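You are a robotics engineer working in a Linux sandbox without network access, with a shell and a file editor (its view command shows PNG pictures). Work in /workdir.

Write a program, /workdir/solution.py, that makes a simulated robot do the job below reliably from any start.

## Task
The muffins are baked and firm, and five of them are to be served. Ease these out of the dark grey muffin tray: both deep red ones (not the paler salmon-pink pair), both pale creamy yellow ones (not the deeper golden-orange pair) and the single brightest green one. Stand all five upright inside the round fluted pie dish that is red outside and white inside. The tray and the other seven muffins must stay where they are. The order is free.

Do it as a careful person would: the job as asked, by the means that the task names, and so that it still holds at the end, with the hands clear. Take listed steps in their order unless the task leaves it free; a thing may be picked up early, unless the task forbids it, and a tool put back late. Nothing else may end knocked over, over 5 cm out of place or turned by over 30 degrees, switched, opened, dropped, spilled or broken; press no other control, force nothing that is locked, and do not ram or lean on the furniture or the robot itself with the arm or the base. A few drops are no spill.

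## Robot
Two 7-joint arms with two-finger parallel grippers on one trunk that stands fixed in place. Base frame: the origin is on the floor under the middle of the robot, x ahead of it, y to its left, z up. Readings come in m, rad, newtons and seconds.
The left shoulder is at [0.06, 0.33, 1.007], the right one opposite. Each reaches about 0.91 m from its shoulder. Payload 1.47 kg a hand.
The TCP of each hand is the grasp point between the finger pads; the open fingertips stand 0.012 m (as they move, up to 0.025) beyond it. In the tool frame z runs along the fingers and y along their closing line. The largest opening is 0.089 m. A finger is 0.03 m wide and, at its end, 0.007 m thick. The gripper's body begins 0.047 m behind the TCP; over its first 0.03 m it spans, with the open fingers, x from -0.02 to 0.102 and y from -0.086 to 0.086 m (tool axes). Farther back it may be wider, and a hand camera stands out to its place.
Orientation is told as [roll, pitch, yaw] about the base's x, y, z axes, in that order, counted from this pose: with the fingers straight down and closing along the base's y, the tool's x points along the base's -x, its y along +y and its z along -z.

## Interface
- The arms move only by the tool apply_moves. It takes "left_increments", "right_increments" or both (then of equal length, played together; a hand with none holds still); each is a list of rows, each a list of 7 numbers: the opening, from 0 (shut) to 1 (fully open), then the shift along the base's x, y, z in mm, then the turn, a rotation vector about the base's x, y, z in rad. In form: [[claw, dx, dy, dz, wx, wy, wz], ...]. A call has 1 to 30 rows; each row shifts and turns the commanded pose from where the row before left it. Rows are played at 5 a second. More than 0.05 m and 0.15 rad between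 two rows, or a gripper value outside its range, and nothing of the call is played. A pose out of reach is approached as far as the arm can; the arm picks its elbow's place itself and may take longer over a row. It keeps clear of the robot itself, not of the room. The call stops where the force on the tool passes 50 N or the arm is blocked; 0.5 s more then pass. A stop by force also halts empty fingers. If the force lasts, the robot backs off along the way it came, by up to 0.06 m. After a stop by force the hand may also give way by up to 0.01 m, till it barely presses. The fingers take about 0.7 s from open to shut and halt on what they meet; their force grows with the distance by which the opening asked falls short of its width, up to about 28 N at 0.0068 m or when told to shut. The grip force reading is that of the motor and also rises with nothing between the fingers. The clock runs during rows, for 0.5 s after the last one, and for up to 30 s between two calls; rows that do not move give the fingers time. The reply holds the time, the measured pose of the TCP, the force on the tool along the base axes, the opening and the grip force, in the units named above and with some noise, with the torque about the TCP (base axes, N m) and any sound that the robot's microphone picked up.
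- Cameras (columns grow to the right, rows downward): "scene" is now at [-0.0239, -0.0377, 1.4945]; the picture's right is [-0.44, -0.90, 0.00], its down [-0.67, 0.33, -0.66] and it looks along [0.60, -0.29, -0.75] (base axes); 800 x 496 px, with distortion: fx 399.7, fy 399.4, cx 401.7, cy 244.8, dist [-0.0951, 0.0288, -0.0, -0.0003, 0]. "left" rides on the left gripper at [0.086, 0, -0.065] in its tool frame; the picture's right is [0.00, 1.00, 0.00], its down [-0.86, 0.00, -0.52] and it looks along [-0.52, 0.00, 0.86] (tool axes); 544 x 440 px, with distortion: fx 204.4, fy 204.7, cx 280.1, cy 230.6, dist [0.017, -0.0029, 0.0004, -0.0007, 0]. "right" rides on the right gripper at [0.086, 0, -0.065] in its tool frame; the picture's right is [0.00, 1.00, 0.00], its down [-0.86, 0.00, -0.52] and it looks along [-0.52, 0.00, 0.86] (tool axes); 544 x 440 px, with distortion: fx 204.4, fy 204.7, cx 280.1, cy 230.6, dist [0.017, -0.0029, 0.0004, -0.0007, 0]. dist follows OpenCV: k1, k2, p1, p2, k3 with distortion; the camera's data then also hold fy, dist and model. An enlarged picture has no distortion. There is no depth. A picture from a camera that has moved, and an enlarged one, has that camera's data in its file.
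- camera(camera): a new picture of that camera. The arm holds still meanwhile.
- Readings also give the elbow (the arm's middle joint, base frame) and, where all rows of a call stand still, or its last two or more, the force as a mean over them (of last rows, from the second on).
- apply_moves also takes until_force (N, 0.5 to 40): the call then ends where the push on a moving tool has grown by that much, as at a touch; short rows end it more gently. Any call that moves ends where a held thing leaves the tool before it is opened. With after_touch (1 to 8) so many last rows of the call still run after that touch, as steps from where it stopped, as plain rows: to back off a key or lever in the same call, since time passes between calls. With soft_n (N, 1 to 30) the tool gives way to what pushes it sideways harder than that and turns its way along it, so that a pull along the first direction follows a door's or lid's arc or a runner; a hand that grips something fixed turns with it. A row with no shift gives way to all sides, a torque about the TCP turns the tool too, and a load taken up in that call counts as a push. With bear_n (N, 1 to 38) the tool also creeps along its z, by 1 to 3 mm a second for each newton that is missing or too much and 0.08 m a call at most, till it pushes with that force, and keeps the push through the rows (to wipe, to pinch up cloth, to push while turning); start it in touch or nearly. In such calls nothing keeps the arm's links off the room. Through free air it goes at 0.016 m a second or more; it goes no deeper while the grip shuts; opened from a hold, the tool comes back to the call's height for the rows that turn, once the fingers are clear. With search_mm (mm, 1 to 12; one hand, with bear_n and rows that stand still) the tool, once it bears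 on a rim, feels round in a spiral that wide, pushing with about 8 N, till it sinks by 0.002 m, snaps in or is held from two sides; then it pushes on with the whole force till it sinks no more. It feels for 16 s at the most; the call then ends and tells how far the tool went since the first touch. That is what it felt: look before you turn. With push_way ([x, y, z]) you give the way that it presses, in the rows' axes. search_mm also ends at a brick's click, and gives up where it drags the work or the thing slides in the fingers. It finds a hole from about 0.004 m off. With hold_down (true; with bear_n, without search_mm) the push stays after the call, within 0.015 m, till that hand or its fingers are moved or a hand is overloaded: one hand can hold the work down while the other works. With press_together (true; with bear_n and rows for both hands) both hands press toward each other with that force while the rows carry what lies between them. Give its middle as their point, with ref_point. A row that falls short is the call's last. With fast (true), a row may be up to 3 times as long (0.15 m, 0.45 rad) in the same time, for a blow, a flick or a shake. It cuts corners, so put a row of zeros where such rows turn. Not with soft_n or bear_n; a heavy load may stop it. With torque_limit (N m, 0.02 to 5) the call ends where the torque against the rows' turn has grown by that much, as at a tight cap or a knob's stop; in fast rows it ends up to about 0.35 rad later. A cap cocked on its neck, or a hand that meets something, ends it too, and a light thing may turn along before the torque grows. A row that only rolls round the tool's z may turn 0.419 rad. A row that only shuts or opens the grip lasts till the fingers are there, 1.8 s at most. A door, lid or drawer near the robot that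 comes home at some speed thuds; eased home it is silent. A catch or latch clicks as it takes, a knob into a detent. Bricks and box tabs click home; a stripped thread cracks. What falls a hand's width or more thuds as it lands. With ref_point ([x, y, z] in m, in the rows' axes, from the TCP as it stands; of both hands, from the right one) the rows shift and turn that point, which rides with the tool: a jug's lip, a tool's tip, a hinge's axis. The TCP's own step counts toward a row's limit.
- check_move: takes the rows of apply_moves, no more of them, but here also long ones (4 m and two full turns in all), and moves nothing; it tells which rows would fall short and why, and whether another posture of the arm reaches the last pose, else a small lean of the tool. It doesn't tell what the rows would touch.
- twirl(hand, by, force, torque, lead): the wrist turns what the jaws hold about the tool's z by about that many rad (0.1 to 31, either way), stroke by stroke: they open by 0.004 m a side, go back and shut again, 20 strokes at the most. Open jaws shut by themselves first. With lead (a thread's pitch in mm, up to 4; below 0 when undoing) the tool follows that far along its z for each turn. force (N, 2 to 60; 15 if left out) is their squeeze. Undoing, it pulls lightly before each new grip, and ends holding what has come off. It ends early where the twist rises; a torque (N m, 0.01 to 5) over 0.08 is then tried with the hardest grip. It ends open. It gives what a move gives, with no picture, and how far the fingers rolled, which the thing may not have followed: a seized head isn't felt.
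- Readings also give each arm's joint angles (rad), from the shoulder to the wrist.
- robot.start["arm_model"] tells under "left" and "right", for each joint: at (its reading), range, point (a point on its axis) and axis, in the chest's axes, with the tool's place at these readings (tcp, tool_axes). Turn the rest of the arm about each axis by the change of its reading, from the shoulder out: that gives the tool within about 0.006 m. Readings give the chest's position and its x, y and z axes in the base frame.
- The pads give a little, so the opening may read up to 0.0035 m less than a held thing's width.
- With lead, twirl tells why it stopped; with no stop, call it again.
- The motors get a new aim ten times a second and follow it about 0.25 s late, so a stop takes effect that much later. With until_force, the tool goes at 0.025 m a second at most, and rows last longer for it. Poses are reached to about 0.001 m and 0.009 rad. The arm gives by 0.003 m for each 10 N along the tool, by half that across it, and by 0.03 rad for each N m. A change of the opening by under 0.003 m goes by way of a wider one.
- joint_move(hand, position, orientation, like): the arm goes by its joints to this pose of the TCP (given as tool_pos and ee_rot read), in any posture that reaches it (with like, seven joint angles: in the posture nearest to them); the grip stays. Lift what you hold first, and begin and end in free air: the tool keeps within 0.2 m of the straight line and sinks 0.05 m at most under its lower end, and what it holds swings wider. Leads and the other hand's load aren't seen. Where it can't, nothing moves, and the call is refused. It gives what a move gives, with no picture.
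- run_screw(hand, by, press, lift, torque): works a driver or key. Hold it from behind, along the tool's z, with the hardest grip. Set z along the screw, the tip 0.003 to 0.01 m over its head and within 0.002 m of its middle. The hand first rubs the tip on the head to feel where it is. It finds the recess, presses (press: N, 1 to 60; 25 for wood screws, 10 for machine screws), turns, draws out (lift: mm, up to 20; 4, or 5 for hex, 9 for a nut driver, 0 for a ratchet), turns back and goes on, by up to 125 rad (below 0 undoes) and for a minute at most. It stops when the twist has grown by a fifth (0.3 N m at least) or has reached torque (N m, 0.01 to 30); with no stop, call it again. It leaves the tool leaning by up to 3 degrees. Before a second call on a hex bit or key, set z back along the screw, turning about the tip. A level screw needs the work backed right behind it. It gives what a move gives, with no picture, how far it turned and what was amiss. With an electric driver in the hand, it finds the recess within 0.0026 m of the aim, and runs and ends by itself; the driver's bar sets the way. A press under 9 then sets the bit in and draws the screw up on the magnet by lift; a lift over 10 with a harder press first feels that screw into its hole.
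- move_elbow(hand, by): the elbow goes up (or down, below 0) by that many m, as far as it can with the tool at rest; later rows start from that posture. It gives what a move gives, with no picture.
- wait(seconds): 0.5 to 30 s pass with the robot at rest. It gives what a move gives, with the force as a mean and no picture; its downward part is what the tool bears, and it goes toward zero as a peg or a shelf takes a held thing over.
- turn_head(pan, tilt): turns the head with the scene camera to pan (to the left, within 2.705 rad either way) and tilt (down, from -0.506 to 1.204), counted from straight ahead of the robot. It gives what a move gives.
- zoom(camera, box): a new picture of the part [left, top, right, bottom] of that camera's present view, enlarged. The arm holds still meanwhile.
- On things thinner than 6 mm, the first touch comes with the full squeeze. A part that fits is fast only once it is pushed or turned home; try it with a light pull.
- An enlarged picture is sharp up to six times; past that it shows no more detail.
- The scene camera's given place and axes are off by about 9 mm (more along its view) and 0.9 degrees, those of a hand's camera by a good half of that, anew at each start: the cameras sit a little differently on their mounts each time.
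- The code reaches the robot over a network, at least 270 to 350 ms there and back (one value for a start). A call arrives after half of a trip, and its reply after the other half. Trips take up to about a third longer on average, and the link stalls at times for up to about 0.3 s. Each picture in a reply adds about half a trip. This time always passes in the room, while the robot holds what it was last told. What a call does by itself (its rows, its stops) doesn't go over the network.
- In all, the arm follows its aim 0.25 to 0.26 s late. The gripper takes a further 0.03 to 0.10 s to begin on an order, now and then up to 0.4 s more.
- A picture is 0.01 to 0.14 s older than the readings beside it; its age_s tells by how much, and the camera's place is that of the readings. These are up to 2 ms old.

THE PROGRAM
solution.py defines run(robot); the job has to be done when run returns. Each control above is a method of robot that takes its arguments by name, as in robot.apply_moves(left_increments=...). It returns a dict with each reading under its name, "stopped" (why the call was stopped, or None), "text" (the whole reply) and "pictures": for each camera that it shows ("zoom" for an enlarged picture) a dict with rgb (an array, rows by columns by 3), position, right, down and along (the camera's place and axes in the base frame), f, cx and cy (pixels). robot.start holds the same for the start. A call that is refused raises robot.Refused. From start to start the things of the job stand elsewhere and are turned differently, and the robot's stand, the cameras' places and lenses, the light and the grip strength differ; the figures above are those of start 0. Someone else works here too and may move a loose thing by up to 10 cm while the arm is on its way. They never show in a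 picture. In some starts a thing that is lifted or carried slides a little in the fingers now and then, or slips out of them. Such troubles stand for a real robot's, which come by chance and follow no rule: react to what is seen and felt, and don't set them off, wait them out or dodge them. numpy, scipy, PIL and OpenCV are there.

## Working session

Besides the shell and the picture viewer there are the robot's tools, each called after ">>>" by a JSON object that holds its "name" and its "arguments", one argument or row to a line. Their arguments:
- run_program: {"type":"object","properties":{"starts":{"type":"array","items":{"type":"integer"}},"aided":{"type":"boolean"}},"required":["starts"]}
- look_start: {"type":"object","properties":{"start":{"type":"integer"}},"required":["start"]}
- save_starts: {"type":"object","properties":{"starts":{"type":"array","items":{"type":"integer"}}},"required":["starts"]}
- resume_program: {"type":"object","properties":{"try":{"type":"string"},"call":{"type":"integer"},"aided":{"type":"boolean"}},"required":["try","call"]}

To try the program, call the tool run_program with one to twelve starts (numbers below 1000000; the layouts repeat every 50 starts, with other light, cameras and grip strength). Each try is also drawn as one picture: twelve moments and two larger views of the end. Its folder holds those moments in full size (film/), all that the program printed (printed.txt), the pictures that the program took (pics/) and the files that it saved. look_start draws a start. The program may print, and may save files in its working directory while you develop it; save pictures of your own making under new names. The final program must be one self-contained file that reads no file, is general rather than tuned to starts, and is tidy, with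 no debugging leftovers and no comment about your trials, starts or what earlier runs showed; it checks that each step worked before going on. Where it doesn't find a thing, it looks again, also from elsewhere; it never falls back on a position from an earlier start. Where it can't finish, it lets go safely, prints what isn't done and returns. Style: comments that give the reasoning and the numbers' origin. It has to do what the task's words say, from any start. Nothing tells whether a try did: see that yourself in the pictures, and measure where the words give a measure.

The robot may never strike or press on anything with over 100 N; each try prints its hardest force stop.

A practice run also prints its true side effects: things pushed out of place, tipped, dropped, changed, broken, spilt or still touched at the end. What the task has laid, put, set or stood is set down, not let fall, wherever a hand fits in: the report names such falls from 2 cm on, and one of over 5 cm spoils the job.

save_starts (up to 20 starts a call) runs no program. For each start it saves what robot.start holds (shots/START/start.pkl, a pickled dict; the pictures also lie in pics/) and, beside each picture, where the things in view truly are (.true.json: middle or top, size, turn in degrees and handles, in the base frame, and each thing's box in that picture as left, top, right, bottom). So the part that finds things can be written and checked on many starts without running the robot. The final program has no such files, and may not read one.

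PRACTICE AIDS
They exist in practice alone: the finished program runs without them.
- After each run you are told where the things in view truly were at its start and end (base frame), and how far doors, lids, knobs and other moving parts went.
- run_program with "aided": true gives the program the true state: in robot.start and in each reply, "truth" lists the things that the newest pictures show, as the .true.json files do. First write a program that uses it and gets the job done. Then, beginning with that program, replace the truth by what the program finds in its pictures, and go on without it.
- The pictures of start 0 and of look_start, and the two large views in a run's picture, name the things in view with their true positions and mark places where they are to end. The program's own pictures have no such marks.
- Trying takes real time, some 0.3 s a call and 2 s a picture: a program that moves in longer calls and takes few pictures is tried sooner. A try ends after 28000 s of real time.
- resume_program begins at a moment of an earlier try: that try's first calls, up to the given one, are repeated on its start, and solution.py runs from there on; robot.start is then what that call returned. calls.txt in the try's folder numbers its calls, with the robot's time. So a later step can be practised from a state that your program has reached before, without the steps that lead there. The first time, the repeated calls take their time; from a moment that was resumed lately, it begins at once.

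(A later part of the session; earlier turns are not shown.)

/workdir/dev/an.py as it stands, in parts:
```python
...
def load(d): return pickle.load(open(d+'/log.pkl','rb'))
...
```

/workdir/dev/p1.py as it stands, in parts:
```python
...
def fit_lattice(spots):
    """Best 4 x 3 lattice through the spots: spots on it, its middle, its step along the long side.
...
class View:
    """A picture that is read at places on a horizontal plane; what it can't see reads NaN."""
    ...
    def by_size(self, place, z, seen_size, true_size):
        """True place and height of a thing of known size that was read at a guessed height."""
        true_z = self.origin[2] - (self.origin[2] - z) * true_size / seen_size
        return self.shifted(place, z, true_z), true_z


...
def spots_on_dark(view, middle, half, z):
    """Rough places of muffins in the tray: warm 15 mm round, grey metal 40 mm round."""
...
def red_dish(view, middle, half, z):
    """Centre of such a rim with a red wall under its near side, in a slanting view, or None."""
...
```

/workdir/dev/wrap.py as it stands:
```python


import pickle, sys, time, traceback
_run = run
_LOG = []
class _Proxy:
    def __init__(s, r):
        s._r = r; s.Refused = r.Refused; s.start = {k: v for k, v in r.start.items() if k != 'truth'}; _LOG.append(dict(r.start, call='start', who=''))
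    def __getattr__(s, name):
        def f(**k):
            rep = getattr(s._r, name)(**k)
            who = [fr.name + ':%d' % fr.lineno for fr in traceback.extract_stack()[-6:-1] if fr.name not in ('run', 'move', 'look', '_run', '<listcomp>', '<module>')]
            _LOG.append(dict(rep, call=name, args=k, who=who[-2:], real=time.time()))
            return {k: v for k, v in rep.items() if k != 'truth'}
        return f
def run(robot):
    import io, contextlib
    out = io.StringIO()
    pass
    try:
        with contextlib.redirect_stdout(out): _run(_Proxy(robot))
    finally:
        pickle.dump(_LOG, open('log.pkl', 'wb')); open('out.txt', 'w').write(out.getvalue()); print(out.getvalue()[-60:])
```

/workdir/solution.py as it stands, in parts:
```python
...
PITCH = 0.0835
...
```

```bash
cd /workdir; cat dev/an.py; ls shots/0 shots/0/*; python -c "
import json,glob
print(open(glob.glob('shots/0/**/*scene*.true.json',recursive=True)[0]).read()[:1500])"
```

```text
import sys,pickle,numpy as np,glob
sys.path.insert(0,'/workdir/dev')
from lib import rpy2R,corner
def load(d): return pickle.load(open(d+'/log.pkl','rb'))
def walk(L):
    last=L[0]
    for i,d in enumerate(L):
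        if 'right_tool_pos' in d: last=d
        c=np.array(last['right_tool_pos'])+rpy2R(last['right_ee_rot'])@corner(last['right_opening'])
        M=[t for t in d.get('truth',[]) if t['name'].endswith('muffin')]
        m=min(M,key=lambda t:np.linalg.norm(np.array(t['centre'])-c)) if M else None
        tin=[t for t in d.get('truth',[]) if t['name']=='muffin tin']
        yield i,d,last,c,m,(tin[0] if tin else None)
def detail(dr,a,b):
    for i,d,l,c,m,tin in walk(load(dr)):
        if a<=i<=b:
            print(i,d['call'][:6],(d['who'] or [''])[-1].split(':')[0][:12],'t%.0f'%l['clock'],'c',np.round(c,3),'o%.0f g%.1f Fz%.1f'%(l['right_opening']*1000,l['right_gripper_force'],l['right_wrist_force'][2]),
              m and (m['name'][:3],np.round((np.array(m['centre'])-c)*1000).astype(int).tolist(),m.get('tilt','')),tin and tin['tilt'],(d.get('stopped') or '')[:28])
if __name__=='__main__':
    if len(sys.argv)>2: detail(sys.argv[1],int(sys.argv[2]),int(sys.argv[3]))
    else:
      for dr in sorted(glob.glob('runs/%s_*'%sys.argv[1])):
        out=''
        for i,d,l,c,m,tin in walk(load(dr)):
            w=(d['who'] or [''])[-1].split(':')[0]
            if d['call']!='apply_moves' or m is None: continue
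            dz=(c[2]-m['centre'][2])*1000; dx=np.linalg.norm(c[:2]-m['centre'][:2])*1000
            if w=='hover_over_cup': out+='\n  %d %s:'%(i,m['name'][:3])
            elif w in('ease_out','take','set_in_dish') and l['right_opening']<0.053: out+=' %s%.0f%s%s'%({'ease_out':'','take':'T','set_in_dish':'D'}[w],dz,'(dx%.0f)'%dx if dx>5 else '',{'':'','the force on the tool c':'*'}.get((d['stopped'] or '')[:23],'!'))+('/%d°'%tin['tilt'] if tin and tin['tilt']>1 else '')
        print(dr,out.replace('\n  ',' | '))
shots/0/start.pkl

shots/0:
pics
start.pkl

shots/0/pics:
000_left.json
000_left.png
000_left.true.json
000_right.json
000_right.png
000_right.true.json
000_scene.json
000_scene.png
000_scene.true.json
{"time_s": 0.0, "things": [{"name": "bright green muffin", "centre": [0.519, -0.372, 0.989], "corners": [[0.547, -0.379, 0.996], [0.524, -0.343, 0.996], [0.491, -0.365, 0.996], [0.512, -0.4, 0.996]], "top_z": 1.007, "box": [424, 166, 456, 187]}, {"name": "pie dish", "top": [0.477, -0.697, 0.947], "size": [0.158, 0.158], "yaw": 4.0}, {"name": "yellow muffin", "centre": [0.519, -0.288, 0.989], "corners": [[0.548, -0.293, 0.996], [0.524, -0.259, 0.996], [0.491, -0.281, 0.996], [0.514, -0.317, 0.996]], "top_z": 1.008, "box": [384, 180, 418, 199]}, {"name": "yellow muffin", "centre": [0.519, -0.205, 0.989], "corners": [[0.548, -0.201, 0.996], [0.514, -0.177, 0.997], [0.491, -0.21, 0.996], [0.524, -0.233, 0.996]], "top_z": 1.009, "box": [343, 188, 378, 212]}, {"name": "red muffin", "centre": [0.436, -0.288, 0.989], "corners": [[0.467, -0.283, 0.995], [0.434, -0.259, 0.995], [0.407, -0.291, 0.996], [0.439, -0.317, 0.995]], "top_z": 1.006, "box": [403, 203, 439, 228]}, {"name": "red muffin", "centre": [0.436, -0.204, 0.988], "corners": [[0.466, -0.199, 0.994], [0.432, -0.175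, 0.995], [0.406, -0.207, 0.995], [0.438, -0.233, 0.995]], "top_z": 1.005, "box": [359, 216, 396, 244]}, {"name": "pink muffin", "centre": [0.436, -0.372, 0.989], "corners": [[0.466, -0.38, 0.995], [0.441, -0.343, 0.996], [0.406, -0.367, 0.996], [0.428, -0.401, 0.995]], "top_z": 1.007, "box": [444, 190, 479, 214]}, {"name": "muffin tin", "centre": [0.519, -0.33, 0.982], "size": [0.34, 0.267, 0.029], "yaw": -90.0, 
```

```bash
cd /workdir; cat > dev/t20.py <<'E'
import pickle, json, sys, time, numpy as np
src=''.join(open(f'dev/p{i}.py').read() for i in (1,2,3)); exec(src)
for s in range(40):
    st=pickle.load(open(f'shots/{s}/start.pkl','rb'))
    T={}
    for c in ('scene','right','left'):
        for t in json.load(open(f'shots/{s}/pics/000_{c}.true.json'))['things']: T[t['name']]=t
    tray=complex(*T['muffin tin']['centre'][:2]); dish=complex(*T['pie dish']['top'][:2]) if 'pie dish' in T else None
    out=f'{s:2d} '
    t0=time.time()
    for cam in ('right','scene'):
        v=View(st['pictures'][cam],opening=st['right_opening'] if cam=='right' else None)
        level=st['chest position'][2]
        n,m,step=fit_lattice(spots_on_dark(v,SHOULDER+0.5,0.7,level))
        if n>=7:
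            p,z=v.by_size(m,level,abs(step),PITCH); out+=f'{cam} n{n:2d} err {abs(p-tray)*1000:3.0f} z {z:.3f} | '
        else: out+=f'{cam} n{n:2d} ---             | '
    d=red_dish(View(st['pictures']['scene']),tray,0.8,0.997)
    out+= 'dish '+(f'{abs(d-dish)*1000:.0f}' if d and dish else str((d,dish)))
    print(out, '%.1fs'%(time.time()-t0), level)
E
python dev/t20.py
```

```text
 0 right n 9 err  10 z 0.999 | scene n11 err  14 z 0.992 | dish 18 1.0s 1.007
 1 right n 7 err   1 z 0.996 | scene n11 err   6 z 0.977 | dish 8 0.8s 1.0071
 2 right n 7 err   5 z 0.988 | scene n10 err   8 z 0.999 | dish 17 0.8s 1.007
 3 right n 9 err   5 z 0.987 | scene n11 err   2 z 1.006 | dish 16 0.8s 1.0071
 4 right n11 err   6 z 0.996 | scene n12 err   4 z 0.992 | dish 11 0.8s 1.0072
 5 right n 8 err   3 z 0.994 | scene n10 err   5 z 0.983 | dish 8 0.7s 1.007
 6 right n 9 err   7 z 0.989 | scene n12 err   7 z 1.004 | dish 9 0.9s 1.0069
 7 right n 9 err   5 z 0.986 | scene n 9 err   8 z 0.965 | dish 15 0.7s 1.0069
 8 right n 9 err   8 z 0.986 | scene n11 err   9 z 0.983 | dish 11 0.7s 1.0068
 9 right n11 err   5 z 0.991 | scene n12 err   6 z 1.002 | dish 12 0.8s 1.007
10 right n 9 err   1 z 1.007 | scene n12 err  25 z 0.981 | dish 26 0.8s 1.0071
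11 right n11 err  10 z 0.996 | scene n12 err  14 z 1.008 | dish 15 0.8s 1.007
12 right n10 err   6 z 0.992 | scene n12 err   8 z 1.005 | dish 7 0.8s 1.007
13 right n 8 err  59 z 0.994 | scene n11 err  18 z 0.998 | dish 19 0.7s 1.007
14 right n11 err   7 z 1.008 | scene n12 err  22 z 0.970 | dish 21 1.7s 1.0071
15 right n 9 err   5 z 0.996 | scene n 9 err   8 z 1.006 | dish (None, (0.533-0.817j)) 1.4s 1.0068
16 right n 9 err   6 z 1.002 | scene n12 err  22 z 1.005 | dish 27 0.9s 1.0072
17 right n 9 err   3 z 0.987 | scene n12 err   6 z 1.010 | dish 11 0.8s 1.0071
18 right n 9 err   3 z 1.002 | scene n10 err   5 z 1.015 | dish 21 0.8s 1.0068
19 right n11 err   2 z 1.003 | scene n11 err  21 z 0.989 | dish 20 0.9s 1.007
20 right n 9 err   7 z 0.990 | scene n11 err  18 z 0.989 | dish 12 0.8s 1.0069
21 right n 9 err  11 z 0.998 | scene n11 err  29 z 0.978 | dish 15 0.7s 1.007
22 right n 9 err   6 z 1.000 | scene n10 err   7 z 0.976 | dish 9 0.7s 1.0069
23 right n10 err   5 z 0.995 | scene n12 err   9 z 1.010 | dish 16 0.7s 1.0069
24 right n 9 err  12 z 0.991 | scene n10 err   8 z 0.998 | dish 12 0.7s 1.0069
25 right n 9 err   3 z 0.990 | scene n10 err  20 z 0.996 | dish 31 0.8s 1.0071
26 right n 9 err  12 z 1.004 | scene n12 err   4 z 1.009 | dish 6 0.7s 1.0069
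27 right n10 err   7 z 0.998 | scene n 7 err   6 z 1.011 | dish 15 0.8s 1.007
28 right n 7 err   5 z 0.991 | scene n 8 err   5 z 0.999 | dish 9 0.8s 1.0069
29 right n 9 err  10 z 1.005 | scene n11 err  11 z 0.997 | dish 9 0.7s 1.007
30 right n11 err   5 z 1.000 | scene n12 err   5 z 0.982 | dish 2 0.9s 1.007
31 right n10 err   8 z 1.003 | scene n12 err  22 z 0.991 | dish 27 0.9s 1.0071
32 right n 9 err   8 z 0.986 | scene n12 err  22 z 0.992 | dish 13 0.9s 1.0069
33 right n 9 err   4 z 1.008 | scene n 8 err  11 z 0.975 | dish 14 0.8s 1.0068
34 right n10 err   7 z 1.003 | scene n12 err  13 z 0.995 | dish 22 0.9s 1.0071
35 right n11 err   7 z 1.000 | scene n12 err   6 z 0.990 | dish 4 0.8s 1.0069
36 right n11 err   7 z 0.989 | scene n12 err  14 z 0.993 | dish 13 0.9s 1.007
37 right n 9 err   5 z 0.995 | scene n11 err  10 z 0.993 | dish 24 0.8s 1.0072
38 right n10 err   2 z 0.996 | scene n10 err  17 z 0.987 | dish 12 0.8s 1.0071
39 right n11 err   3 z 0.998 | scene n12 err  16 z 0.987 | dish 20 0.8s 1.0069
```

```bash
cd /workdir; cat dev/p1.py dev/p2.py dev/p3.py dev/wrap.py > solution.py; python -c "import ast;ast.parse(open('solution.py').read())"
```

```text
(no output)
```

>>> {"name": "run_program", "arguments": {
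  "starts": [732,27,7,15,13,1034,1139,1210],
  "aided": true
}}

```text
start 732: the program ran to its end; ended at 197 s after 92 calls; force stops 0; side effects: none; picture: runs/020_start732/film.png
truly, at the start (base frame, m): bright green muffin middle [0.519, -0.322, 0.989]; pie dish top [0.481, -0.673, 0.947], turned 84.0 degrees; yellow muffin middle [0.519, -0.238, 0.989]; yellow muffin middle [0.519, -0.155, 0.989]; red muffin middle [0.436, -0.238, 0.989]; red muffin middle [0.436, -0.154, 0.988]; pink muffin middle [0.436, -0.322, 0.989]; muffin tin middle [0.519, -0.28, 0.982], turned -90.0 degrees; oven glove middle [0.519, -0.279, 0.954], turned 0.0 degrees; olive green muffin middle [0.603, -0.155, 0.989]; olive green muffin middle [0.603, -0.238, 0.989]; pink muffin middle [0.435, -0.404, 0.987]; orange muffin middle [0.603, -0.322, 0.989]; pale green muffin middle [0.519, -0.405, 0.988]; cooker front right knob middle [0.477, -0.025, 0.825], turned to 0.0 degrees (shut 0.0, open 160.0); orange muffin middle [0.603, -0.405, 0.989]
truly, at the end (base frame, m): bright green muffin middle [0.539, -0.693, 0.965]; pie dish top [0.481, -0.673, 0.947], turned 84.0 degrees; yellow muffin middle [0.517, -0.619, 0.965]; yellow muffin middle [0.443, -0.621, 0.966]; red muffin middle [0.479, -0.732, 0.965]; red muffin middle [0.421, -0.688, 0.965]; pie dish middle [0.481, -0.673, 0.962], turned 84.0 degrees; pink muffin middle [0.436, -0.405, 0.987]; pale green muffin middle [0.52, -0.404, 0.988]; orange muffin middle [0.604, -0.403, 0.989]; pink muffin middle [0.435, -0.322, 0.989]; cooling rack middle [0.77, -0.6, 0.949], turned -90.0 degrees; orange muffin middle [0.602, -0.319, 0.989]; oven glove middle [0.519, -0.279, 0.954], turned 0.0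 degrees; muffin tin middle [0.518, -0.279, 0.982], turned -89.0 degrees
truly, parts that move: cooker front right knob turns from 0 (shut) to 160 (open) degrees: 0 at the start, 0 to 0 on the way, 0 at the end; top drawer slides from 0 (shut) to 615 (open) mm: 0 at the start, 0 to 0 on the way, 0 at the end; cooker back right knob turns from 0 (shut) to 160 (open) degrees: 0 at the start, 0 to 0 on the way, 0 at the end
Done: all five muffins stand in the dish.

start 27: the program ran to its end; ended at 214 s after 93 calls; force stops 0; side effects: none; picture: runs/020_start27/film.png
truly, at the start (base frame, m): bright green muffin middle [0.619, -0.122, 0.989]; pie dish top [0.575, -0.547, 0.947], turned 177.0 degrees; yellow muffin middle [0.619, -0.038, 0.989]; yellow muffin middle [0.619, 0.045, 0.989]; red muffin middle [0.536, -0.038, 0.989]; red muffin middle [0.536, 0.046, 0.988]; pink muffin middle [0.536, -0.122, 0.989]; pink muffin middle [0.535, -0.204, 0.987]; muffin tin middle [0.619, -0.08, 0.982], turned -90.0 degrees; oven glove middle [0.619, -0.079, 0.954], turned 0.0 degrees; pale green muffin middle [0.62, -0.205, 0.988]
truly, at the end (base frame, m): bright green muffin middle [0.634, -0.553, 0.965]; pie dish top [0.575, -0.547, 0.947], turned 177.0 degrees; yellow muffin middle [0.599, -0.489, 0.965]; yellow muffin middle [0.525, -0.507, 0.965]; red muffin middle [0.587, -0.608, 0.965]; red muffin middle [0.519, -0.581, 0.965]; pie dish middle [0.575, -0.547, 0.962], turned 177.0 degrees; pink muffin middle [0.534, -0.205, 0.987]; pale green muffin middle [0.617, -0.206, 0.988]; orange muffin middle [0.701, -0.207, 0.989]; wooden coaster middle [0.58, -0.9, 0.944], turned -90.0 degrees; cooling rack middle [0.87, -0.4,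 0.949], turned -90.0 degrees; side plate middle [0.85, -0.725, 0.95], turned -90.0 degrees; pink muffin middle [0.534, -0.123, 0.989]
truly, parts that move: cooker front right knob turns from 0 (shut) to 160 (open) degrees: 0 at the start, 0 to 0 on the way, 0 at the end; top drawer slides from 0 (shut) to 615 (open) mm: 0 at the start, 0 to 0 on the way, 0 at the end; kitchen scale tare button slides from 0 (shut) to 2 (open) mm: -0 at the start, -0 to -0 on the way, -0 at the end; cooker back right knob turns from 0 (shut) to 160 (open) degrees: 0 at the start, 0 to 0 on the way, 0 at the end
Done: all five muffins stand in the dish.

start 7: the program ran to its end; ended at 215 s after 92 calls; force stops 0; side effects: none; picture: runs/020_start7/film.png
truly, at the start (base frame, m): bright green muffin middle [0.519, -0.372, 0.989]; pie dish top [0.472, -0.892, 0.947], turned 92.0 degrees; yellow muffin middle [0.519, -0.288, 0.989]; yellow muffin middle [0.519, -0.205, 0.989]; red muffin middle [0.436, -0.288, 0.989]; red muffin middle [0.436, -0.204, 0.988]; pink muffin middle [0.436, -0.372, 0.989]; muffin tin middle [0.519, -0.33, 0.982], turned -90.0 degrees; olive green muffin middle [0.603, -0.205, 0.989]; oven glove middle [0.519, -0.329, 0.954], turned 0.0 degrees; olive green muffin middle [0.603, -0.288, 0.989]; pink muffin middle [0.435, -0.454, 0.987]; cooker oven dial middle [0.477, 0.15, 0.825], turned to 0.0 degrees (shut 0.0, open 260.0); cooker back right knob middle [0.477, 0.015, 0.825], turned to 0.0 degrees (shut 0.0, open 160.0); orange muffin middle [0.603, -0.372, 0.989]; pale green muffin middle [0.519, -0.455, 0.988]
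truly, at the end (base frame, m): bright green muffin middle [0.51, -0.94, 0.965]; pie dish top [0.472, -0.892, 0.947], turned 92.0 degrees; yellow muffin middle [0.53, -0.869, 0.965]; yellow muffin middle [0.47, -0.827, 0.965]; red muffin middle [0.437, -0.941, 0.965]; red muffin middle [0.413, -0.871, 0.965]; pie dish middle [0.472, -0.892, 0.962], turned 92.0 degrees; wooden coaster middle [0.48, -1.15, 0.944], turned -90.0 degrees; cooker oven dial middle [0.477, 0.15, 0.825], turned to 0.0 degrees (shut 0.0, open 260.0); cooker back right knob middle [0.477, 0.015, 0.825], turned to 0.0 degrees (shut 0.0, open 160.0); side plate middle [0.75, -0.975, 0.95], turned -90.0 degrees; large burner cap middle [0.64, 0.007, 0.901], turned -90.0 degrees; large burner crown middle [0.64, 0.007, 0.892], turned -90.0 degrees; cooker back left knob middle [0.477, 0.285, 0.825], turned to 0.0 degrees (shut 0.0, open 160.0); cooker front right knob middle [0.477, -0.075, 0.825], turned to 0.0 degrees (shut 0.0, open 160.0); small burner cap middle [0.643, 0.293, 0.901], turned -90.0 degrees
truly, parts that move: cooker oven dial turns from 0 (shut) to 260 (open) degrees: 0 at the start, 0 to 0 on the way, 0 at the end; cooker back right knob turns from 0 (shut) to 160 (open) degrees: 0 at the start, 0 to 0 on the way, 0 at the end; top drawer slides from 0 (shut) to 615 (open) mm: 0 at the start, 0 to 0 on the way, 0 at the end; cooker back left knob turns from 0 (shut) to 160 (open) degrees: 0 at the start, 0 to 0 on the way, 0 at the end; cooker front right knob turns from 0 (shut) to 160 (open) degrees: 0 at the start, 0 to 0 on the way, 0 at the end
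Done: all five muffins stand in the dish.

start 15: the program ran to its end; ended at 226 s after 95 calls; force stops 0; side effects: none; picture: runs/020_start15/film.png
truly, at the start (base frame, m): bright green muffin middle [0.569, -0.322, 0.989]; pie dish top [0.533, -0.817, 0.947], turned -83.0 degrees; yellow muffin middle [0.569, -0.238, 0.989]; yellow muffin middle [0.569, -0.155, 0.989]; red muffin middle [0.486, -0.238, 0.989]; red muffin middle [0.486, -0.154, 0.988]; pink muffin middle [0.486, -0.322, 0.989]; muffin tin middle [0.569, -0.28, 0.982], turned -90.0 degrees; olive green muffin middle [0.653, -0.155, 0.989]; oven glove middle [0.569, -0.279, 0.954], turned 0.0 degrees; olive green muffin middle [0.653, -0.238, 0.989]; pink muffin middle [0.485, -0.404, 0.987]; orange muffin middle [0.653, -0.322, 0.989]; pale green muffin middle [0.569, -0.405, 0.988]; cooker front right knob middle [0.527, -0.025, 0.825], turned to 0.0 degrees (shut 0.0, open 160.0); cooker back right knob middle [0.527, 0.065, 0.825], turned to 0.0 degrees (shut 0.0, open 160.0)
truly, at the end (base frame, m): bright green muffin middle [0.574, -0.859, 0.965]; pie dish top [0.533, -0.817, 0.947], turned -83.0 degrees; yellow muffin middle [0.587, -0.787, 0.965]; yellow muffin middle [0.521, -0.755, 0.966]; red muffin middle [0.502, -0.874, 0.965]; red muffin middle [0.472, -0.807, 0.965]; pie dish middle [0.533, -0.817, 0.962], turned -83.0 degrees; wooden coaster middle [0.53, -1.1, 0.944], turned -90.0 degrees; side plate middle [0.8, -0.925, 0.95], turned -90.0 degrees; pink muffin middle [0.486, -0.404, 0.987]; cooling rack middle [0.82, -0.6, 0.949], turned -90.0 degrees; pale green muffin middle [0.57, -0.404, 0.988]; orange muffin middle [0.653, -0.404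, 0.989]
truly, parts that move: cooker front right knob turns from 0 (shut) to 160 (open) degrees: 0 at the start, 0 to 0 on the way, 0 at the end; cooker back right knob turns from 0 (shut) to 160 (open) degrees: 0 at the start, 0 to 0 on the way, 0 at the end; top drawer slides from 0 (shut) to 615 (open) mm: 0 at the start, 0 to 0 on the way, 0 at the end; kitchen scale tare button slides from 0 (shut) to 2 (open) mm: -0 at the start, -0 to -0 on the way, -0 at the end
Done: all five muffins stand in the dish.

start 13: the program ran to its end; ended at 205 s after 93 calls; force stops 0; side effects: none; picture: runs/020_start13/film.png
truly, at the start (base frame, m): bright green muffin middle [0.569, -0.272, 0.989]; pie dish top [0.514, -0.581, 0.947], turned 179.0 degrees; yellow muffin middle [0.569, -0.188, 0.989]; yellow muffin middle [0.569, -0.105, 0.989]; red muffin middle [0.486, -0.188, 0.989]; red muffin middle [0.486, -0.104, 0.988]; pink muffin middle [0.486, -0.272, 0.989]; muffin tin middle [0.569, -0.23, 0.982], turned -90.0 degrees; pink muffin middle [0.485, -0.354, 0.987]; oven glove middle [0.569, -0.228, 0.954], turned 0.0 degrees; olive green muffin middle [0.653, -0.104, 0.989]
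truly, at the end (base frame, m): bright green muffin middle [0.575, -0.581, 0.965]; pie dish top [0.514, -0.581, 0.947], turned 179.0 degrees; yellow muffin middle [0.531, -0.52, 0.965]; yellow muffin middle [0.463, -0.546, 0.966]; red muffin middle [0.533, -0.64, 0.965]; red muffin middle [0.462, -0.618, 0.965]; pie dish middle [0.514, -0.581, 0.962], turned 179.0 degrees; pink muffin middle [0.486, -0.355, 0.987]; pale green muffin middle [0.57, -0.355, 0.988]; orange muffin middle [0.654, -0.355, 0.989]; pink muffin middle [0.486, -0.272, 0.989]; orange muffin middle [0.653, -0.272, 0.989]; muffin tin middle [0.569, -0.23, 0.982], turned -90.0 degrees; oven glove middle [0.569, -0.229, 0.954], turned 0.0 degrees; cooling rack middle [0.82, -0.55, 0.949], turned -90.0 degrees
truly, parts that move: cooker front right knob turns from 0 (shut) to 160 (open) degrees: 0 at the start, 0 to 0 on the way, 0 at the end; top drawer slides from 0 (shut) to 615 (open) mm: 0 at the start, 0 to 0 on the way, 0 at the end; cooker back right knob turns from 0 (shut) to 160 (open) degrees: 0 at the start, 0 to 0 on the way, 0 at the end
Done: all five muffins stand in the dish.

start 1034: the program ran to its end; ended at 209 s after 93 calls; force stops 0; side effects: none; picture: runs/020_start1034/film.png
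truly, at the start (base frame, m): bright green muffin middle [0.519, -0.322, 0.989]; pie dish top [0.471, -0.654, 0.947], turned 87.0 degrees; yellow muffin middle [0.519, -0.238, 0.989]; yellow muffin middle [0.519, -0.155, 0.989]; red muffin middle [0.436, -0.238, 0.989]; red muffin middle [0.436, -0.154, 0.988]; pink muffin middle [0.436, -0.322, 0.989]; muffin tin middle [0.519, -0.28, 0.982], turned -90.0 degrees; olive green muffin middle [0.603, -0.155, 0.989]; oven glove middle [0.519, -0.279, 0.954], turned 0.0 degrees; olive green muffin middle [0.603, -0.238, 0.989]; pink muffin middle [0.435, -0.404, 0.987]; orange muffin middle [0.603, -0.322, 0.989]; cooker front right knob middle [0.477, -0.025, 0.825], turned to 0.0 degrees (shut 0.0, open 160.0); pale green muffin middle [0.519, -0.405, 0.988]; cooker back right knob middle [0.477, 0.065, 0.825], turned to 0.0 degrees (shut 0.0, open 160.0)
truly, at the end (base frame, m): bright green muffin middle [0.531, -0.664, 0.965]; pie dish top [0.471, -0.654, 0.947], turned 87.0 degrees; yellow muffin middle [0.498, -0.598, 0.965]; yellow muffin middle [0.424, -0.609, 0.966]; red muffin middle [0.479, -0.716, 0.965]; red muffin middle [0.414, -0.683, 0.965]; pie dish middle [0.471, -0.654, 0.962], turned 87.0 degrees; pink muffin middle [0.435, -0.404, 0.987]; pale green muffin middle [0.519, -0.404, 0.988]; orange muffin middle [0.603, -0.404, 0.989]; pink muffin middle [0.436, -0.322, 0.989]; cooling rack middle [0.77, -0.6, 0.949], turned -90.0 degrees; orange muffin middle [0.603, -0.321, 0.989]; oven glove middle [0.519, -0.279, 0.954], turned 0.0 degrees; muffin tin middle [0.518, -0.279, 0.982], turned -89.0 degrees
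truly, parts that move: cooker front right knob turns from 0 (shut) to 160 (open) degrees: 0 at the start, 0 to 0 on the way, 0 at the end; cooker back right knob turns from 0 (shut) to 160 (open) degrees: 0 at the start, 0 to 0 on the way, 0 at the end; top drawer slides from 0 (shut) to 615 (open) mm: 0 at the start, 0 to 0 on the way, 0 at the end
Done: all five muffins stand in the dish.

start 1139: the program ran to its end; ended at 195 s after 92 calls; force stops 0; side effects: none; picture: runs/020_start1139/film.png
truly, at the start (base frame, m): bright green muffin middle [0.519, -0.322, 0.989]; pie dish top [0.476, -0.652, 0.947], turned -89.0 degrees; yellow muffin middle [0.519, -0.238, 0.989]; yellow muffin middle [0.519, -0.155, 0.989]; red muffin middle [0.436, -0.238, 0.989]; red muffin middle [0.436, -0.154, 0.988]; pink muffin middle [0.436, -0.322, 0.989]; muffin tin middle [0.519, -0.28, 0.982], turned -90.0 degrees; olive green muffin middle [0.603, -0.154, 0.989]; oven glove middle [0.519, -0.278, 0.954], turned 0.0 degrees; olive green muffin middle [0.603, -0.238, 0.989]; pink muffin middle [0.435, -0.404, 0.987]; cooker oven dial middle [0.477, 0.2, 0.825], turned to 0.0 degrees (shut 0.0, open 260.0); orange muffin middle [0.603, -0.322, 0.989]; pale green muffin middle [0.52, -0.405, 0.988]; cooker back right knob middle [0.477, 0.065, 0.825], turned to 0.0 degrees (shut 0.0, open 160.0)
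truly, at the end (base frame, m): bright green muffin middle [0.539, -0.662, 0.965]; pie dish top [0.476, -0.652, 0.947], turned -89.0 degrees; yellow muffin middle [0.505, -0.595, 0.965]; yellow muffin middle [0.431, -0.606, 0.966]; red muffin middle [0.485, -0.717, 0.965]; red muffin middle [0.419, -0.679, 0.965]; pie dish middle [0.476, -0.652, 0.962], turned -89.0 degrees; pink muffin middle [0.436, -0.404, 0.987]; pale green muffin middle [0.52, -0.404, 0.988]; orange muffin middle [0.604, -0.404, 0.989]; pink muffin middle [0.436, -0.322, 0.989]; cooker oven dial middle [0.477, 0.2, 0.825], turned to 0.0 degrees (shut 0.0, open 260.0); cooker back right knob middle [0.477, 0.065, 0.825], turned to 0.0 degrees (shut 0.0, open 160.0); cooling rack middle [0.77, -0.6, 0.949], turned -90.0 degrees; cooker back left knob middle [0.477, 0.335, 0.825], turned to 0.0 degrees (shut 0.0, open 160.0); orange muffin middle [0.603, -0.32, 0.989]
truly, parts that move: cooker oven dial turns from 0 (shut) to 260 (open) degrees: 0 at the start, 0 to 0 on the way, 0 at the end; cooker back right knob turns from 0 (shut) to 160 (open) degrees: 0 at the start, 0 to 0 on the way, 0 at the end; cooker back left knob turns from 0 (shut) to 160 (open) degrees: 0 at the start, 0 to 0 on the way, 0 at the end; top drawer slides from 0 (shut) to 615 (open) mm: 0 at the start, 0 to 0 on the way, 0 at the end; cooker front right knob turns from 0 (shut) to 160 (open) degrees: 0 at the start, 0 to 0 on the way, 0 at the end
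Done: all five muffins stand in the dish.

start 1210: the program ran to its end; ended at 197 s after 92 calls; force stops 0; side effects: none; picture: runs/020_start1210/film.png
truly, at the start (base frame, m): bright green muffin middle [0.519, -0.322, 0.989]; pie dish top [0.48, -0.696, 0.947], turned 2.0 degrees; yellow muffin middle [0.519, -0.238, 0.989]; yellow muffin middle [0.519, -0.155, 0.989]; red muffin middle [0.436, -0.238, 0.989]; red muffin middle [0.436, -0.154, 0.988]; pink muffin middle [0.436, -0.322, 0.989]; muffin tin middle [0.519, -0.28, 0.982], turned -90.0 degrees; olive green muffin middle [0.603, -0.155, 0.989]; oven glove middle [0.519, -0.279, 0.954], turned 0.0 degrees; olive green muffin middle [0.603, -0.238, 0.989]; pink muffin middle [0.435, -0.404, 0.987]; orange muffin middle [0.603, -0.322, 0.989]; pale green muffin middle [0.519, -0.405, 0.988]; cooker front right knob middle [0.477, -0.025, 0.825], turned to 0.0 degrees (shut 0.0, open 160.0); cooker oven dial middle [0.477, 0.2, 0.825], turned to 0.0 degrees (shut 0.0, open 260.0)
truly, at the end (base frame, m): bright green muffin middle [0.536, -0.72, 0.965]; pie dish top [0.48, -0.696, 0.947], turned 2.0 degrees; yellow muffin middle [0.52, -0.646, 0.965]; yellow muffin middle [0.442, -0.644, 0.966]; red muffin middle [0.476, -0.759, 0.965]; red muffin middle [0.417, -0.712, 0.965]; pie dish middle [0.48, -0.696, 0.962], turned 2.0 degrees; pink muffin middle [0.436, -0.404, 0.987]; pale green muffin middle [0.52, -0.404, 0.988]; orange muffin middle [0.604, -0.403, 0.989]; pink muffin middle [0.436, -0.322, 0.989]; cooling rack middle [0.77, -0.6, 0.949], turned -90.0 degrees; cooker oven dial middle [0.477, 0.2, 0.825], turned to 0.0 degrees (shut 0.0, open 260.0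); cooker back right knob middle [0.477, 0.065, 0.825], turned to 0.0 degrees (shut 0.0, open 160.0); orange muffin middle [0.603, -0.319, 0.989]; cooker back left knob middle [0.477, 0.335, 0.825], turned to 0.0 degrees (shut 0.0, open 160.0)
truly, parts that move: cooker front right knob turns from 0 (shut) to 160 (open) degrees: 0 at the start, 0 to 0 on the way, 0 at the end; cooker oven dial turns from 0 (shut) to 260 (open) degrees: 0 at the start, 0 to 0 on the way, 0 at the end; top drawer slides from 0 (shut) to 615 (open) mm: 0 at the start, 0 to 0 on the way, 0 at the end; cooker back right knob turns from 0 (shut) to 160 (open) degrees: 0 at the start, 0 to 0 on the way, 0 at the end; cooker back left knob turns from 0 (shut) to 160 (open) degrees: 0 at the start, 0 to 0 on the way, 0 at the end
Done: all five muffins stand in the dish.
```

View /workdir/runs/020_start732/film.png

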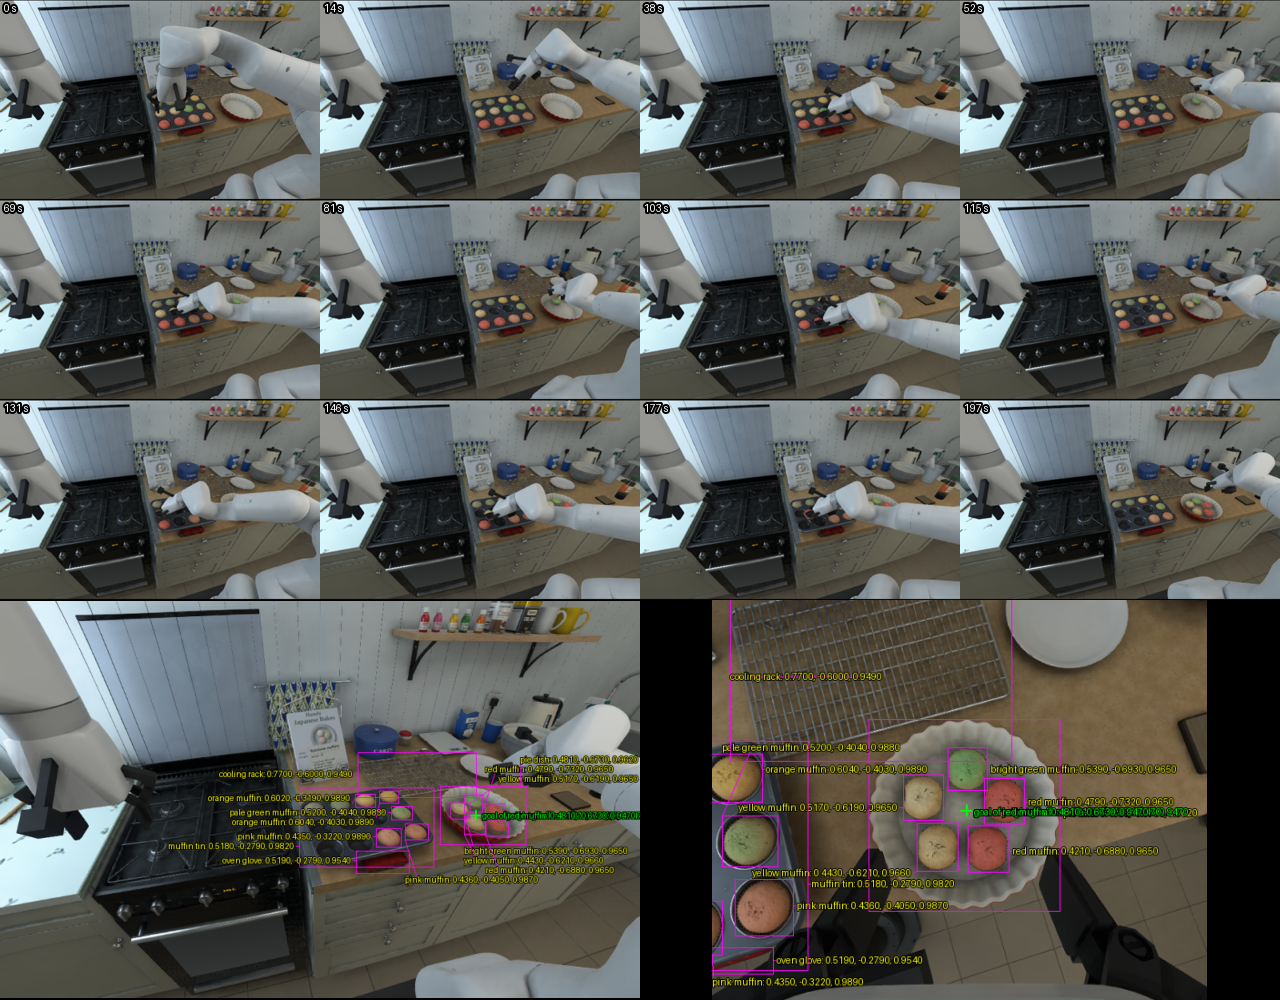

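```bash
cd /workdir; python dev/an.py runs/020_start732 0 40; cat runs/020_start732/printed.txt | head
```

```text
0 start  t0 c [ 0.376 -0.152  1.164] o89 g0.1 Fz-0.8 ('red', [60, -2, -176], '') 0 
1 apply_ look_at t2 c [ 0.502 -0.282  1.159] o89 g0.2 Fz-0.1 ('bri', [17, -40, -170], '') 0 
2 camera look_at t2 c [ 0.502 -0.282  1.159] o89 g0.2 Fz-0.1 ('bri', [17, -40, -170], '') 0 
3 apply_ look_at t5 c [ 0.523 -0.301  1.141] o89 g0.0 Fz0.0 ('bri', [-4, -21, -152], '') 0 
4 camera look_at t5 c [ 0.523 -0.301  1.141] o89 g0.0 Fz0.0 ('bri', [-4, -21, -152], '') 0 
5 apply_ look_at t8 c [ 0.49  -0.32   1.174] o89 g0.0 Fz0.3 ('bri', [29, -2, -185], '') 0 
6 camera look_at t8 c [ 0.49  -0.32   1.174] o89 g0.0 Fz0.3 ('bri', [29, -2, -185], '') 0 
7 apply_ look_at t10 c [ 0.479 -0.332  1.06 ] o89 g0.1 Fz0.1 ('bri', [40, 10, -71], '') 0 
8 camera look_at t10 c [ 0.479 -0.332  1.06 ] o89 g0.1 Fz0.1 ('bri', [40, 10, -71], '') 0 
9 apply_ look_at t14 c [ 0.49  -0.321  1.17 ] o89 g0.2 Fz0.3 ('bri', [29, -1, -181], '') 0 
10 camera look_at t14 c [ 0.49  -0.321  1.17 ] o89 g0.2 Fz0.3 ('bri', [29, -1, -181], '') 0 
11 apply_ look_at t18 c [ 0.422 -0.658  1.112] o89 g0.0 Fz0.3 ('pin', [13, 254, -125], '') 0 
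12 camera look_at t18 c [ 0.422 -0.658  1.112] o89 g0.0 Fz0.3 ('pin', [13, 254, -125], '') 0 
13 apply_ hover_over_c t21 c [ 0.516 -0.32   1.042] o64 g0.2 Fz-0.2 ('bri', [3, -2, -53], '') 0 
14 camera hover_over_c t21 c [ 0.516 -0.32   1.042] o64 g0.2 Fz-0.2 ('bri', [3, -2, -53], '') 0 
15 apply_ ease_out t23 c [ 0.522 -0.323  1.001] o64 g0.1 Fz-0.2 ('bri', [-3, 1, -12], '') 0 
16 apply_ ease_out t31 c [ 0.52  -0.325  0.984] o42 g3.1 Fz3.2 ('bri', [1, 1, 4], '') 0 
17 apply_ ease_out t34 c [ 0.476 -0.282  1.017] o42 g2.3 Fz0.3 ('bri', [1, 0, 0], '') 0 
18 apply_ ease_out t36 c [ 0.477 -0.28   1.018] o64 g0.1 Fz-0.3 ('bri', [-2, -1, -3], '') 0 
19 camera ease_out t36 c [ 0.477 -0.28   1.018] o64 g0.1 Fz-0.3 ('bri', [-2, -1, -3], '') 0 
20 apply_ fetch_from t37 c [ 0.476 -0.281  1.009] o64 g0.0 Fz-0.3 ('bri', [-1, 0, 6], '') 0 
21 apply_ close_and_li t39 c [ 0.474 -0.279  1.008] o46 g2.9 Fz-0.1 ('bri', [-1, -2, 8], '') 0 
22 apply_ close_and_li t40 c [ 0.473 -0.28   1.035] o46 g1.4 Fz0.1 ('bri', [-1, -2, 7], '') 0 
23 apply_ set_in_dish t44 c [ 0.542 -0.688  1.038] o46 g1.6 Fz-0.7 ('bri', [-2, 1, 7], '') None 
24 camera set_in_dish t44 c [ 0.542 -0.688  1.038] o46 g1.6 Fz-0.7 ('bri', [-2, 1, 8], '') None 
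25 apply_ lower_onto t49 c [ 0.542 -0.694  0.957] o46 g1.8 Fz0.7 ('bri', [-2, 1, 8], '') None stopped in row 18 (right han
26 apply_ let_go t52 c [ 0.541 -0.694  1.044] o62 g0.0 Fz-0.8 ('bri', [-2, 1, -79], '') None 
27 apply_ look_at t54 c [ 0.429 -0.658  1.114] o88 g0.1 Fz0.3 ('bri', [110, -35, -149], '') 0 
28 camera look_at t54 c [ 0.429 -0.658  1.114] o88 g0.1 Fz0.3 ('bri', [110, -35, -149], '') 0 
29 apply_ hover_over_c t58 c [ 0.516 -0.241  1.039] o65 g0.0 Fz0.5 ('yel', [3, 3, -50], '') 0 
30 camera hover_over_c t58 c [ 0.516 -0.241  1.039] o65 g0.0 Fz0.5 ('yel', [3, 3, -50], '') 0 
31 apply_ ease_out t61 c [ 0.52  -0.238  1.003] o65 g0.0 Fz0.6 ('yel', [-1, 0, -14], '') 0 
32 apply_ ease_out t68 c [ 0.519 -0.236  0.983] o43 g2.8 Fz3.8 ('yel', [-1, -1, 4], '') 0 
33 apply_ ease_out t72 c [ 0.477 -0.278  1.017] o43 g2.1 Fz-0.3 ('yel', [-1, 0, 2], '') 0 
34 apply_ ease_out t73 c [ 0.477 -0.281  1.017] o64 g0.1 Fz-0.3 ('yel', [3, 0, -2], '') 0 
35 camera ease_out t73 c [ 0.477 -0.281  1.017] o64 g0.1 Fz-0.3 ('yel', [3, 0, -2], '') 0 
36 apply_ fetch_from t74 c [ 0.48  -0.281  1.008] o64 g0.1 Fz-0.5 ('yel', [0, 0, 7], '') 0 
37 apply_ close_and_li t76 c [ 0.479 -0.281  1.009] o47 g2.0 Fz0.2 ('yel', [-1, 0, 7], '') 0 
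38 apply_ close_and_li t78 c [ 0.479 -0.281  1.036] o47 g2.0 Fz-0.9 ('yel', [-1, -1, 8], '') 0 
39 apply_ set_in_dish t80 c [ 0.517 -0.624  1.038] o47 g2.1 Fz-0.1 ('yel', [-1, 1, 8], '') 0 
40 camera set_in_dish t80 c [ 0.517 -0.624  1.038] o47 g2.1 Fz-0.1 ('yel', [-1, 0, 8], '') 0 
Done: all five muffins stand in the dish.
```

```bash
cd /workdir; cat dev/e11.py | head -60; head -30 dev/e13.py; python - <<'E'
import pickle
for s in range(40):
    st=pickle.load(open(f'shots/{s}/start.pkl','rb')); print(s, st['right_tool_pos'], end='; ')
for d in ('020_start732','020_start1034','020_start1210'):
    print(pickle.load(open(f'runs/{d}/log.pkl','rb'))[0]['right_tool_pos'])
E
```

```text
def run(robot):
    job = Job(robot); arm = job.arm
    rng = np.random.default_rng(int(_LOG[0]['left_tool_pos'][2] * 1e4))
    job.survey(); job.look_over_tray()
    job.dish, job.dish_z = job.spot_dish(), job.top - 0.012
    job.look_in_dish()
    light_side = CELLS[sum(job.wanted.values(), [])].mean()
    order = sorted(sum(job.wanted.values(), []), key=lambda c: (CELLS[c] / light_side).real)
    middle = job.cups.mean()
    modes = list(rng.permutation(['rim', 'edge', 'dish', 'rim2'])) + ['tray']
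    for cup, mode in zip(order, modes):
        if not job.ease_out(cup): print('failed', cup); continue
        if mode == 'rim': p = job.dish + rng.uniform(0.115, 0.135) * np.exp(1j * rng.uniform(0.6, 1.7))
        elif mode == 'rim2': p = job.dish + rng.uniform(0.10, 0.125) * np.exp(1j * rng.uniform(-1.5, 1.5))
        elif mode == 'edge': p = middle + rng.uniform(-0.06, 0.05) - 1j * rng.uniform(0.155, 0.19)
        elif mode == 'dish': p = job.dish + rng.uniform(0, 0.08) * np.exp(1j * rng.uniform(0, 6.3))
        else: p = middle + rng.uniform(-0.06, 0.04) + 1j * rng.uniform(-0.12, 0.04)
        arm.move(dict(place=p, heading=heading_at(p)), pace=0.035)
        arm.move(dict(opening=0.064), rest=2)
        print('drop', mode, np.round(p, 3))
    STATE = dict(cups=job.cups, tints=job.tints, wanted=job.wanted, dish=job.dish, dish_z=job.dish_z, top=job.top, mount=arm.mount)
    seen = {}
    for f in (0, 0.5, 1):
        p = middle + f * (job.dish - middle)
        arm.look_at(p, job.top, heading_at(p), 31, 0.27); _LOG[-1]['tag'] = 'search'
        for t in _LOG[-1]['truth']:
            if t['name'] in ('red muffin', 'yellow muffin', 'bright green muffin'): seen[t['name'], tuple(np.round(t['centre'], 2))] = t
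    for (name, _), t in seen.items():
        c = np.array(t['centre'])
        if c[2] < 0.9: continue
        p = complex(*c[:2]); h = heading_at(p)
        for shift in (0.1j, -0.09, -0.1j):
            arm.look_at(p + shift * np.exp(1j * np.radians(h)), 0.98, h, 31, 0.22); _LOG[-1]['tag'] = ('triple', name, c)
    arm.look_at(job.dish, job.dish_z, heading_at(job.dish), 35, 0.25); _LOG[-1]['tag'] = 'dish'
    _LOG[0]['state'] = STATE


def rs(d, o, p): return [(d - 4, o)] * 3 + [(d - 2.5, (o + p) / 2), (d - 1.5, (o + p) / 2)] + [(d, p)] * 3
def seq(p, d): return [(1, 61), (2, 61), (3, 56.5), (3, 56.5), (6, 56.5), (8, p + 3.3), (10, p + 3.3), (d - 3, p + 3.3)] + [(d - 0.5, p)] * 3 + 2 * rs(d, p + 7.5, p)
VAR = {
 'L45s0o48': (45, 0, seq(48, 15)),
 'L45s5o48': (45, 5, seq(48, 15.5)),
 'L35s0o48': (35, 0, seq(48, 15.5)),
 'L35s3o48': (35, 3, seq(48, 15.5)),
 'L27s-3o48': (27, -3, seq(48, 15)),
 'L35s0o50': (35, 0, seq(50, 14)),
 'L45s-4o48': (45, -4, seq(48, 14.5)),
 'L55s5o48': (55, 5, seq(48, 14.5)),
}


def run(robot):
    arm = Arm(robot); top = 0.997
    last = lambda: _LOG[-1]
    def truth(name): return [t for t in last()['truth'] if t['name'].endswith(name)]
    tin = complex(*[t for t in _LOG[0]['truth'] if t['name'] == 'muffin tin'][0]['centre'][:2])
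    arm.look_at(tin, top, 120, 15, 0.27)
    arm.look_at(tin, top, heading_at(tin), 31, 0.29)
    seed = int(_LOG[0]['left_tool_pos'][2] * 1e4)
    rng = np.random.default_rng(seed)
    cups = tin + CELLS[4:] * PITCH * 1j
    def shot(tag, place):
        v = arm.look(); u, w = v.pixels(np.array([place]), 0.9955)[0]
        robot.zoom(camera='right', box=[int(u - 75), int(w - 60), int(u + 75), int(w + 60)])
        _LOG[-1]['tag'] = tag; _LOG[-1]['place'] = place; _LOG[-1]['head'] = arm.pose.heading
0 [0.3567, -0.1609, 1.1692]; 1 [0.3112, -0.0758, 1.2358]; 2 [0.3169, -0.047, 1.1823]; 3 [0.3665, -0.1376, 1.1697]; 4 [0.3581, -0.158, 1.1942]; 5 [0.3614, -0.151, 1.2186]; 6 [0.3712, -0.1244, 1.2233]; 7 [0.3422, -0.1903, 1.1873]; 8 [0.311, -0.0774, 1.2407]; 9 [0.3701, -0.1275, 1.2382]; 10 [0.3565, -0.1622, 1.2196]; 11 [0.354, -0.1679, 1.2088]; 12 [0.3203, -0.0084, 1.2414]; 13 [0.3123, -0.0719, 1.2586]; 14 [0.3729, -0.1196, 1.2174]; 15 [0.3735, -0.118, 1.1878]; 16 [0.3776, -0.1036, 1.2102]; 17 [0.3138, -0.0649, 1.2499]; 18 [0.3719, -0.1228, 1.1748]; 19 [0.375, -0.1126, 1.194]; 20 [0.3491, -0.1772, 1.1784]; 21 [0.3758, -0.1102, 1.1667]; 22 [0.3706, -0.1259, 1.1643]; 23 [0.3716, -0.1235, 1.2095]; 24 [0.3722, -0.1217, 1.2075]; 25 [0.3658, -0.1398, 1.1649]; 26 [0.3665, -0.1375, 1.2147]; 27 [0.3193, -0.0264, 1.2365]; 28 [0.3433, -0.1884, 1.1796]; 29 [0.3871, -0.0597, 1.181]; 30 [0.3733, -0.118, 1.2162]; 31 [0.362, -0.1491, 1.2178]; 32 [0.3659, -0.1403, 1.2018]; 33 [0.3681, -0.1342, 1.1659]; 34 [0.3631, -0.1466, 1.2404]; 35 [0.378, -0.1025, 1.2358]; 36 [0.3892, -0.0447, 1.2068]; 37 [0.3694, -0.1296, 1.1697]; 38 [0.3202, -0.0075, 1.2117]; 39 [0.3727, -0.1196, 1.2388]; [0.361, -0.1519, 1.1759]
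[0.3751, -0.1123, 1.1696]
[0.3726, -0.1209, 1.1717]
```

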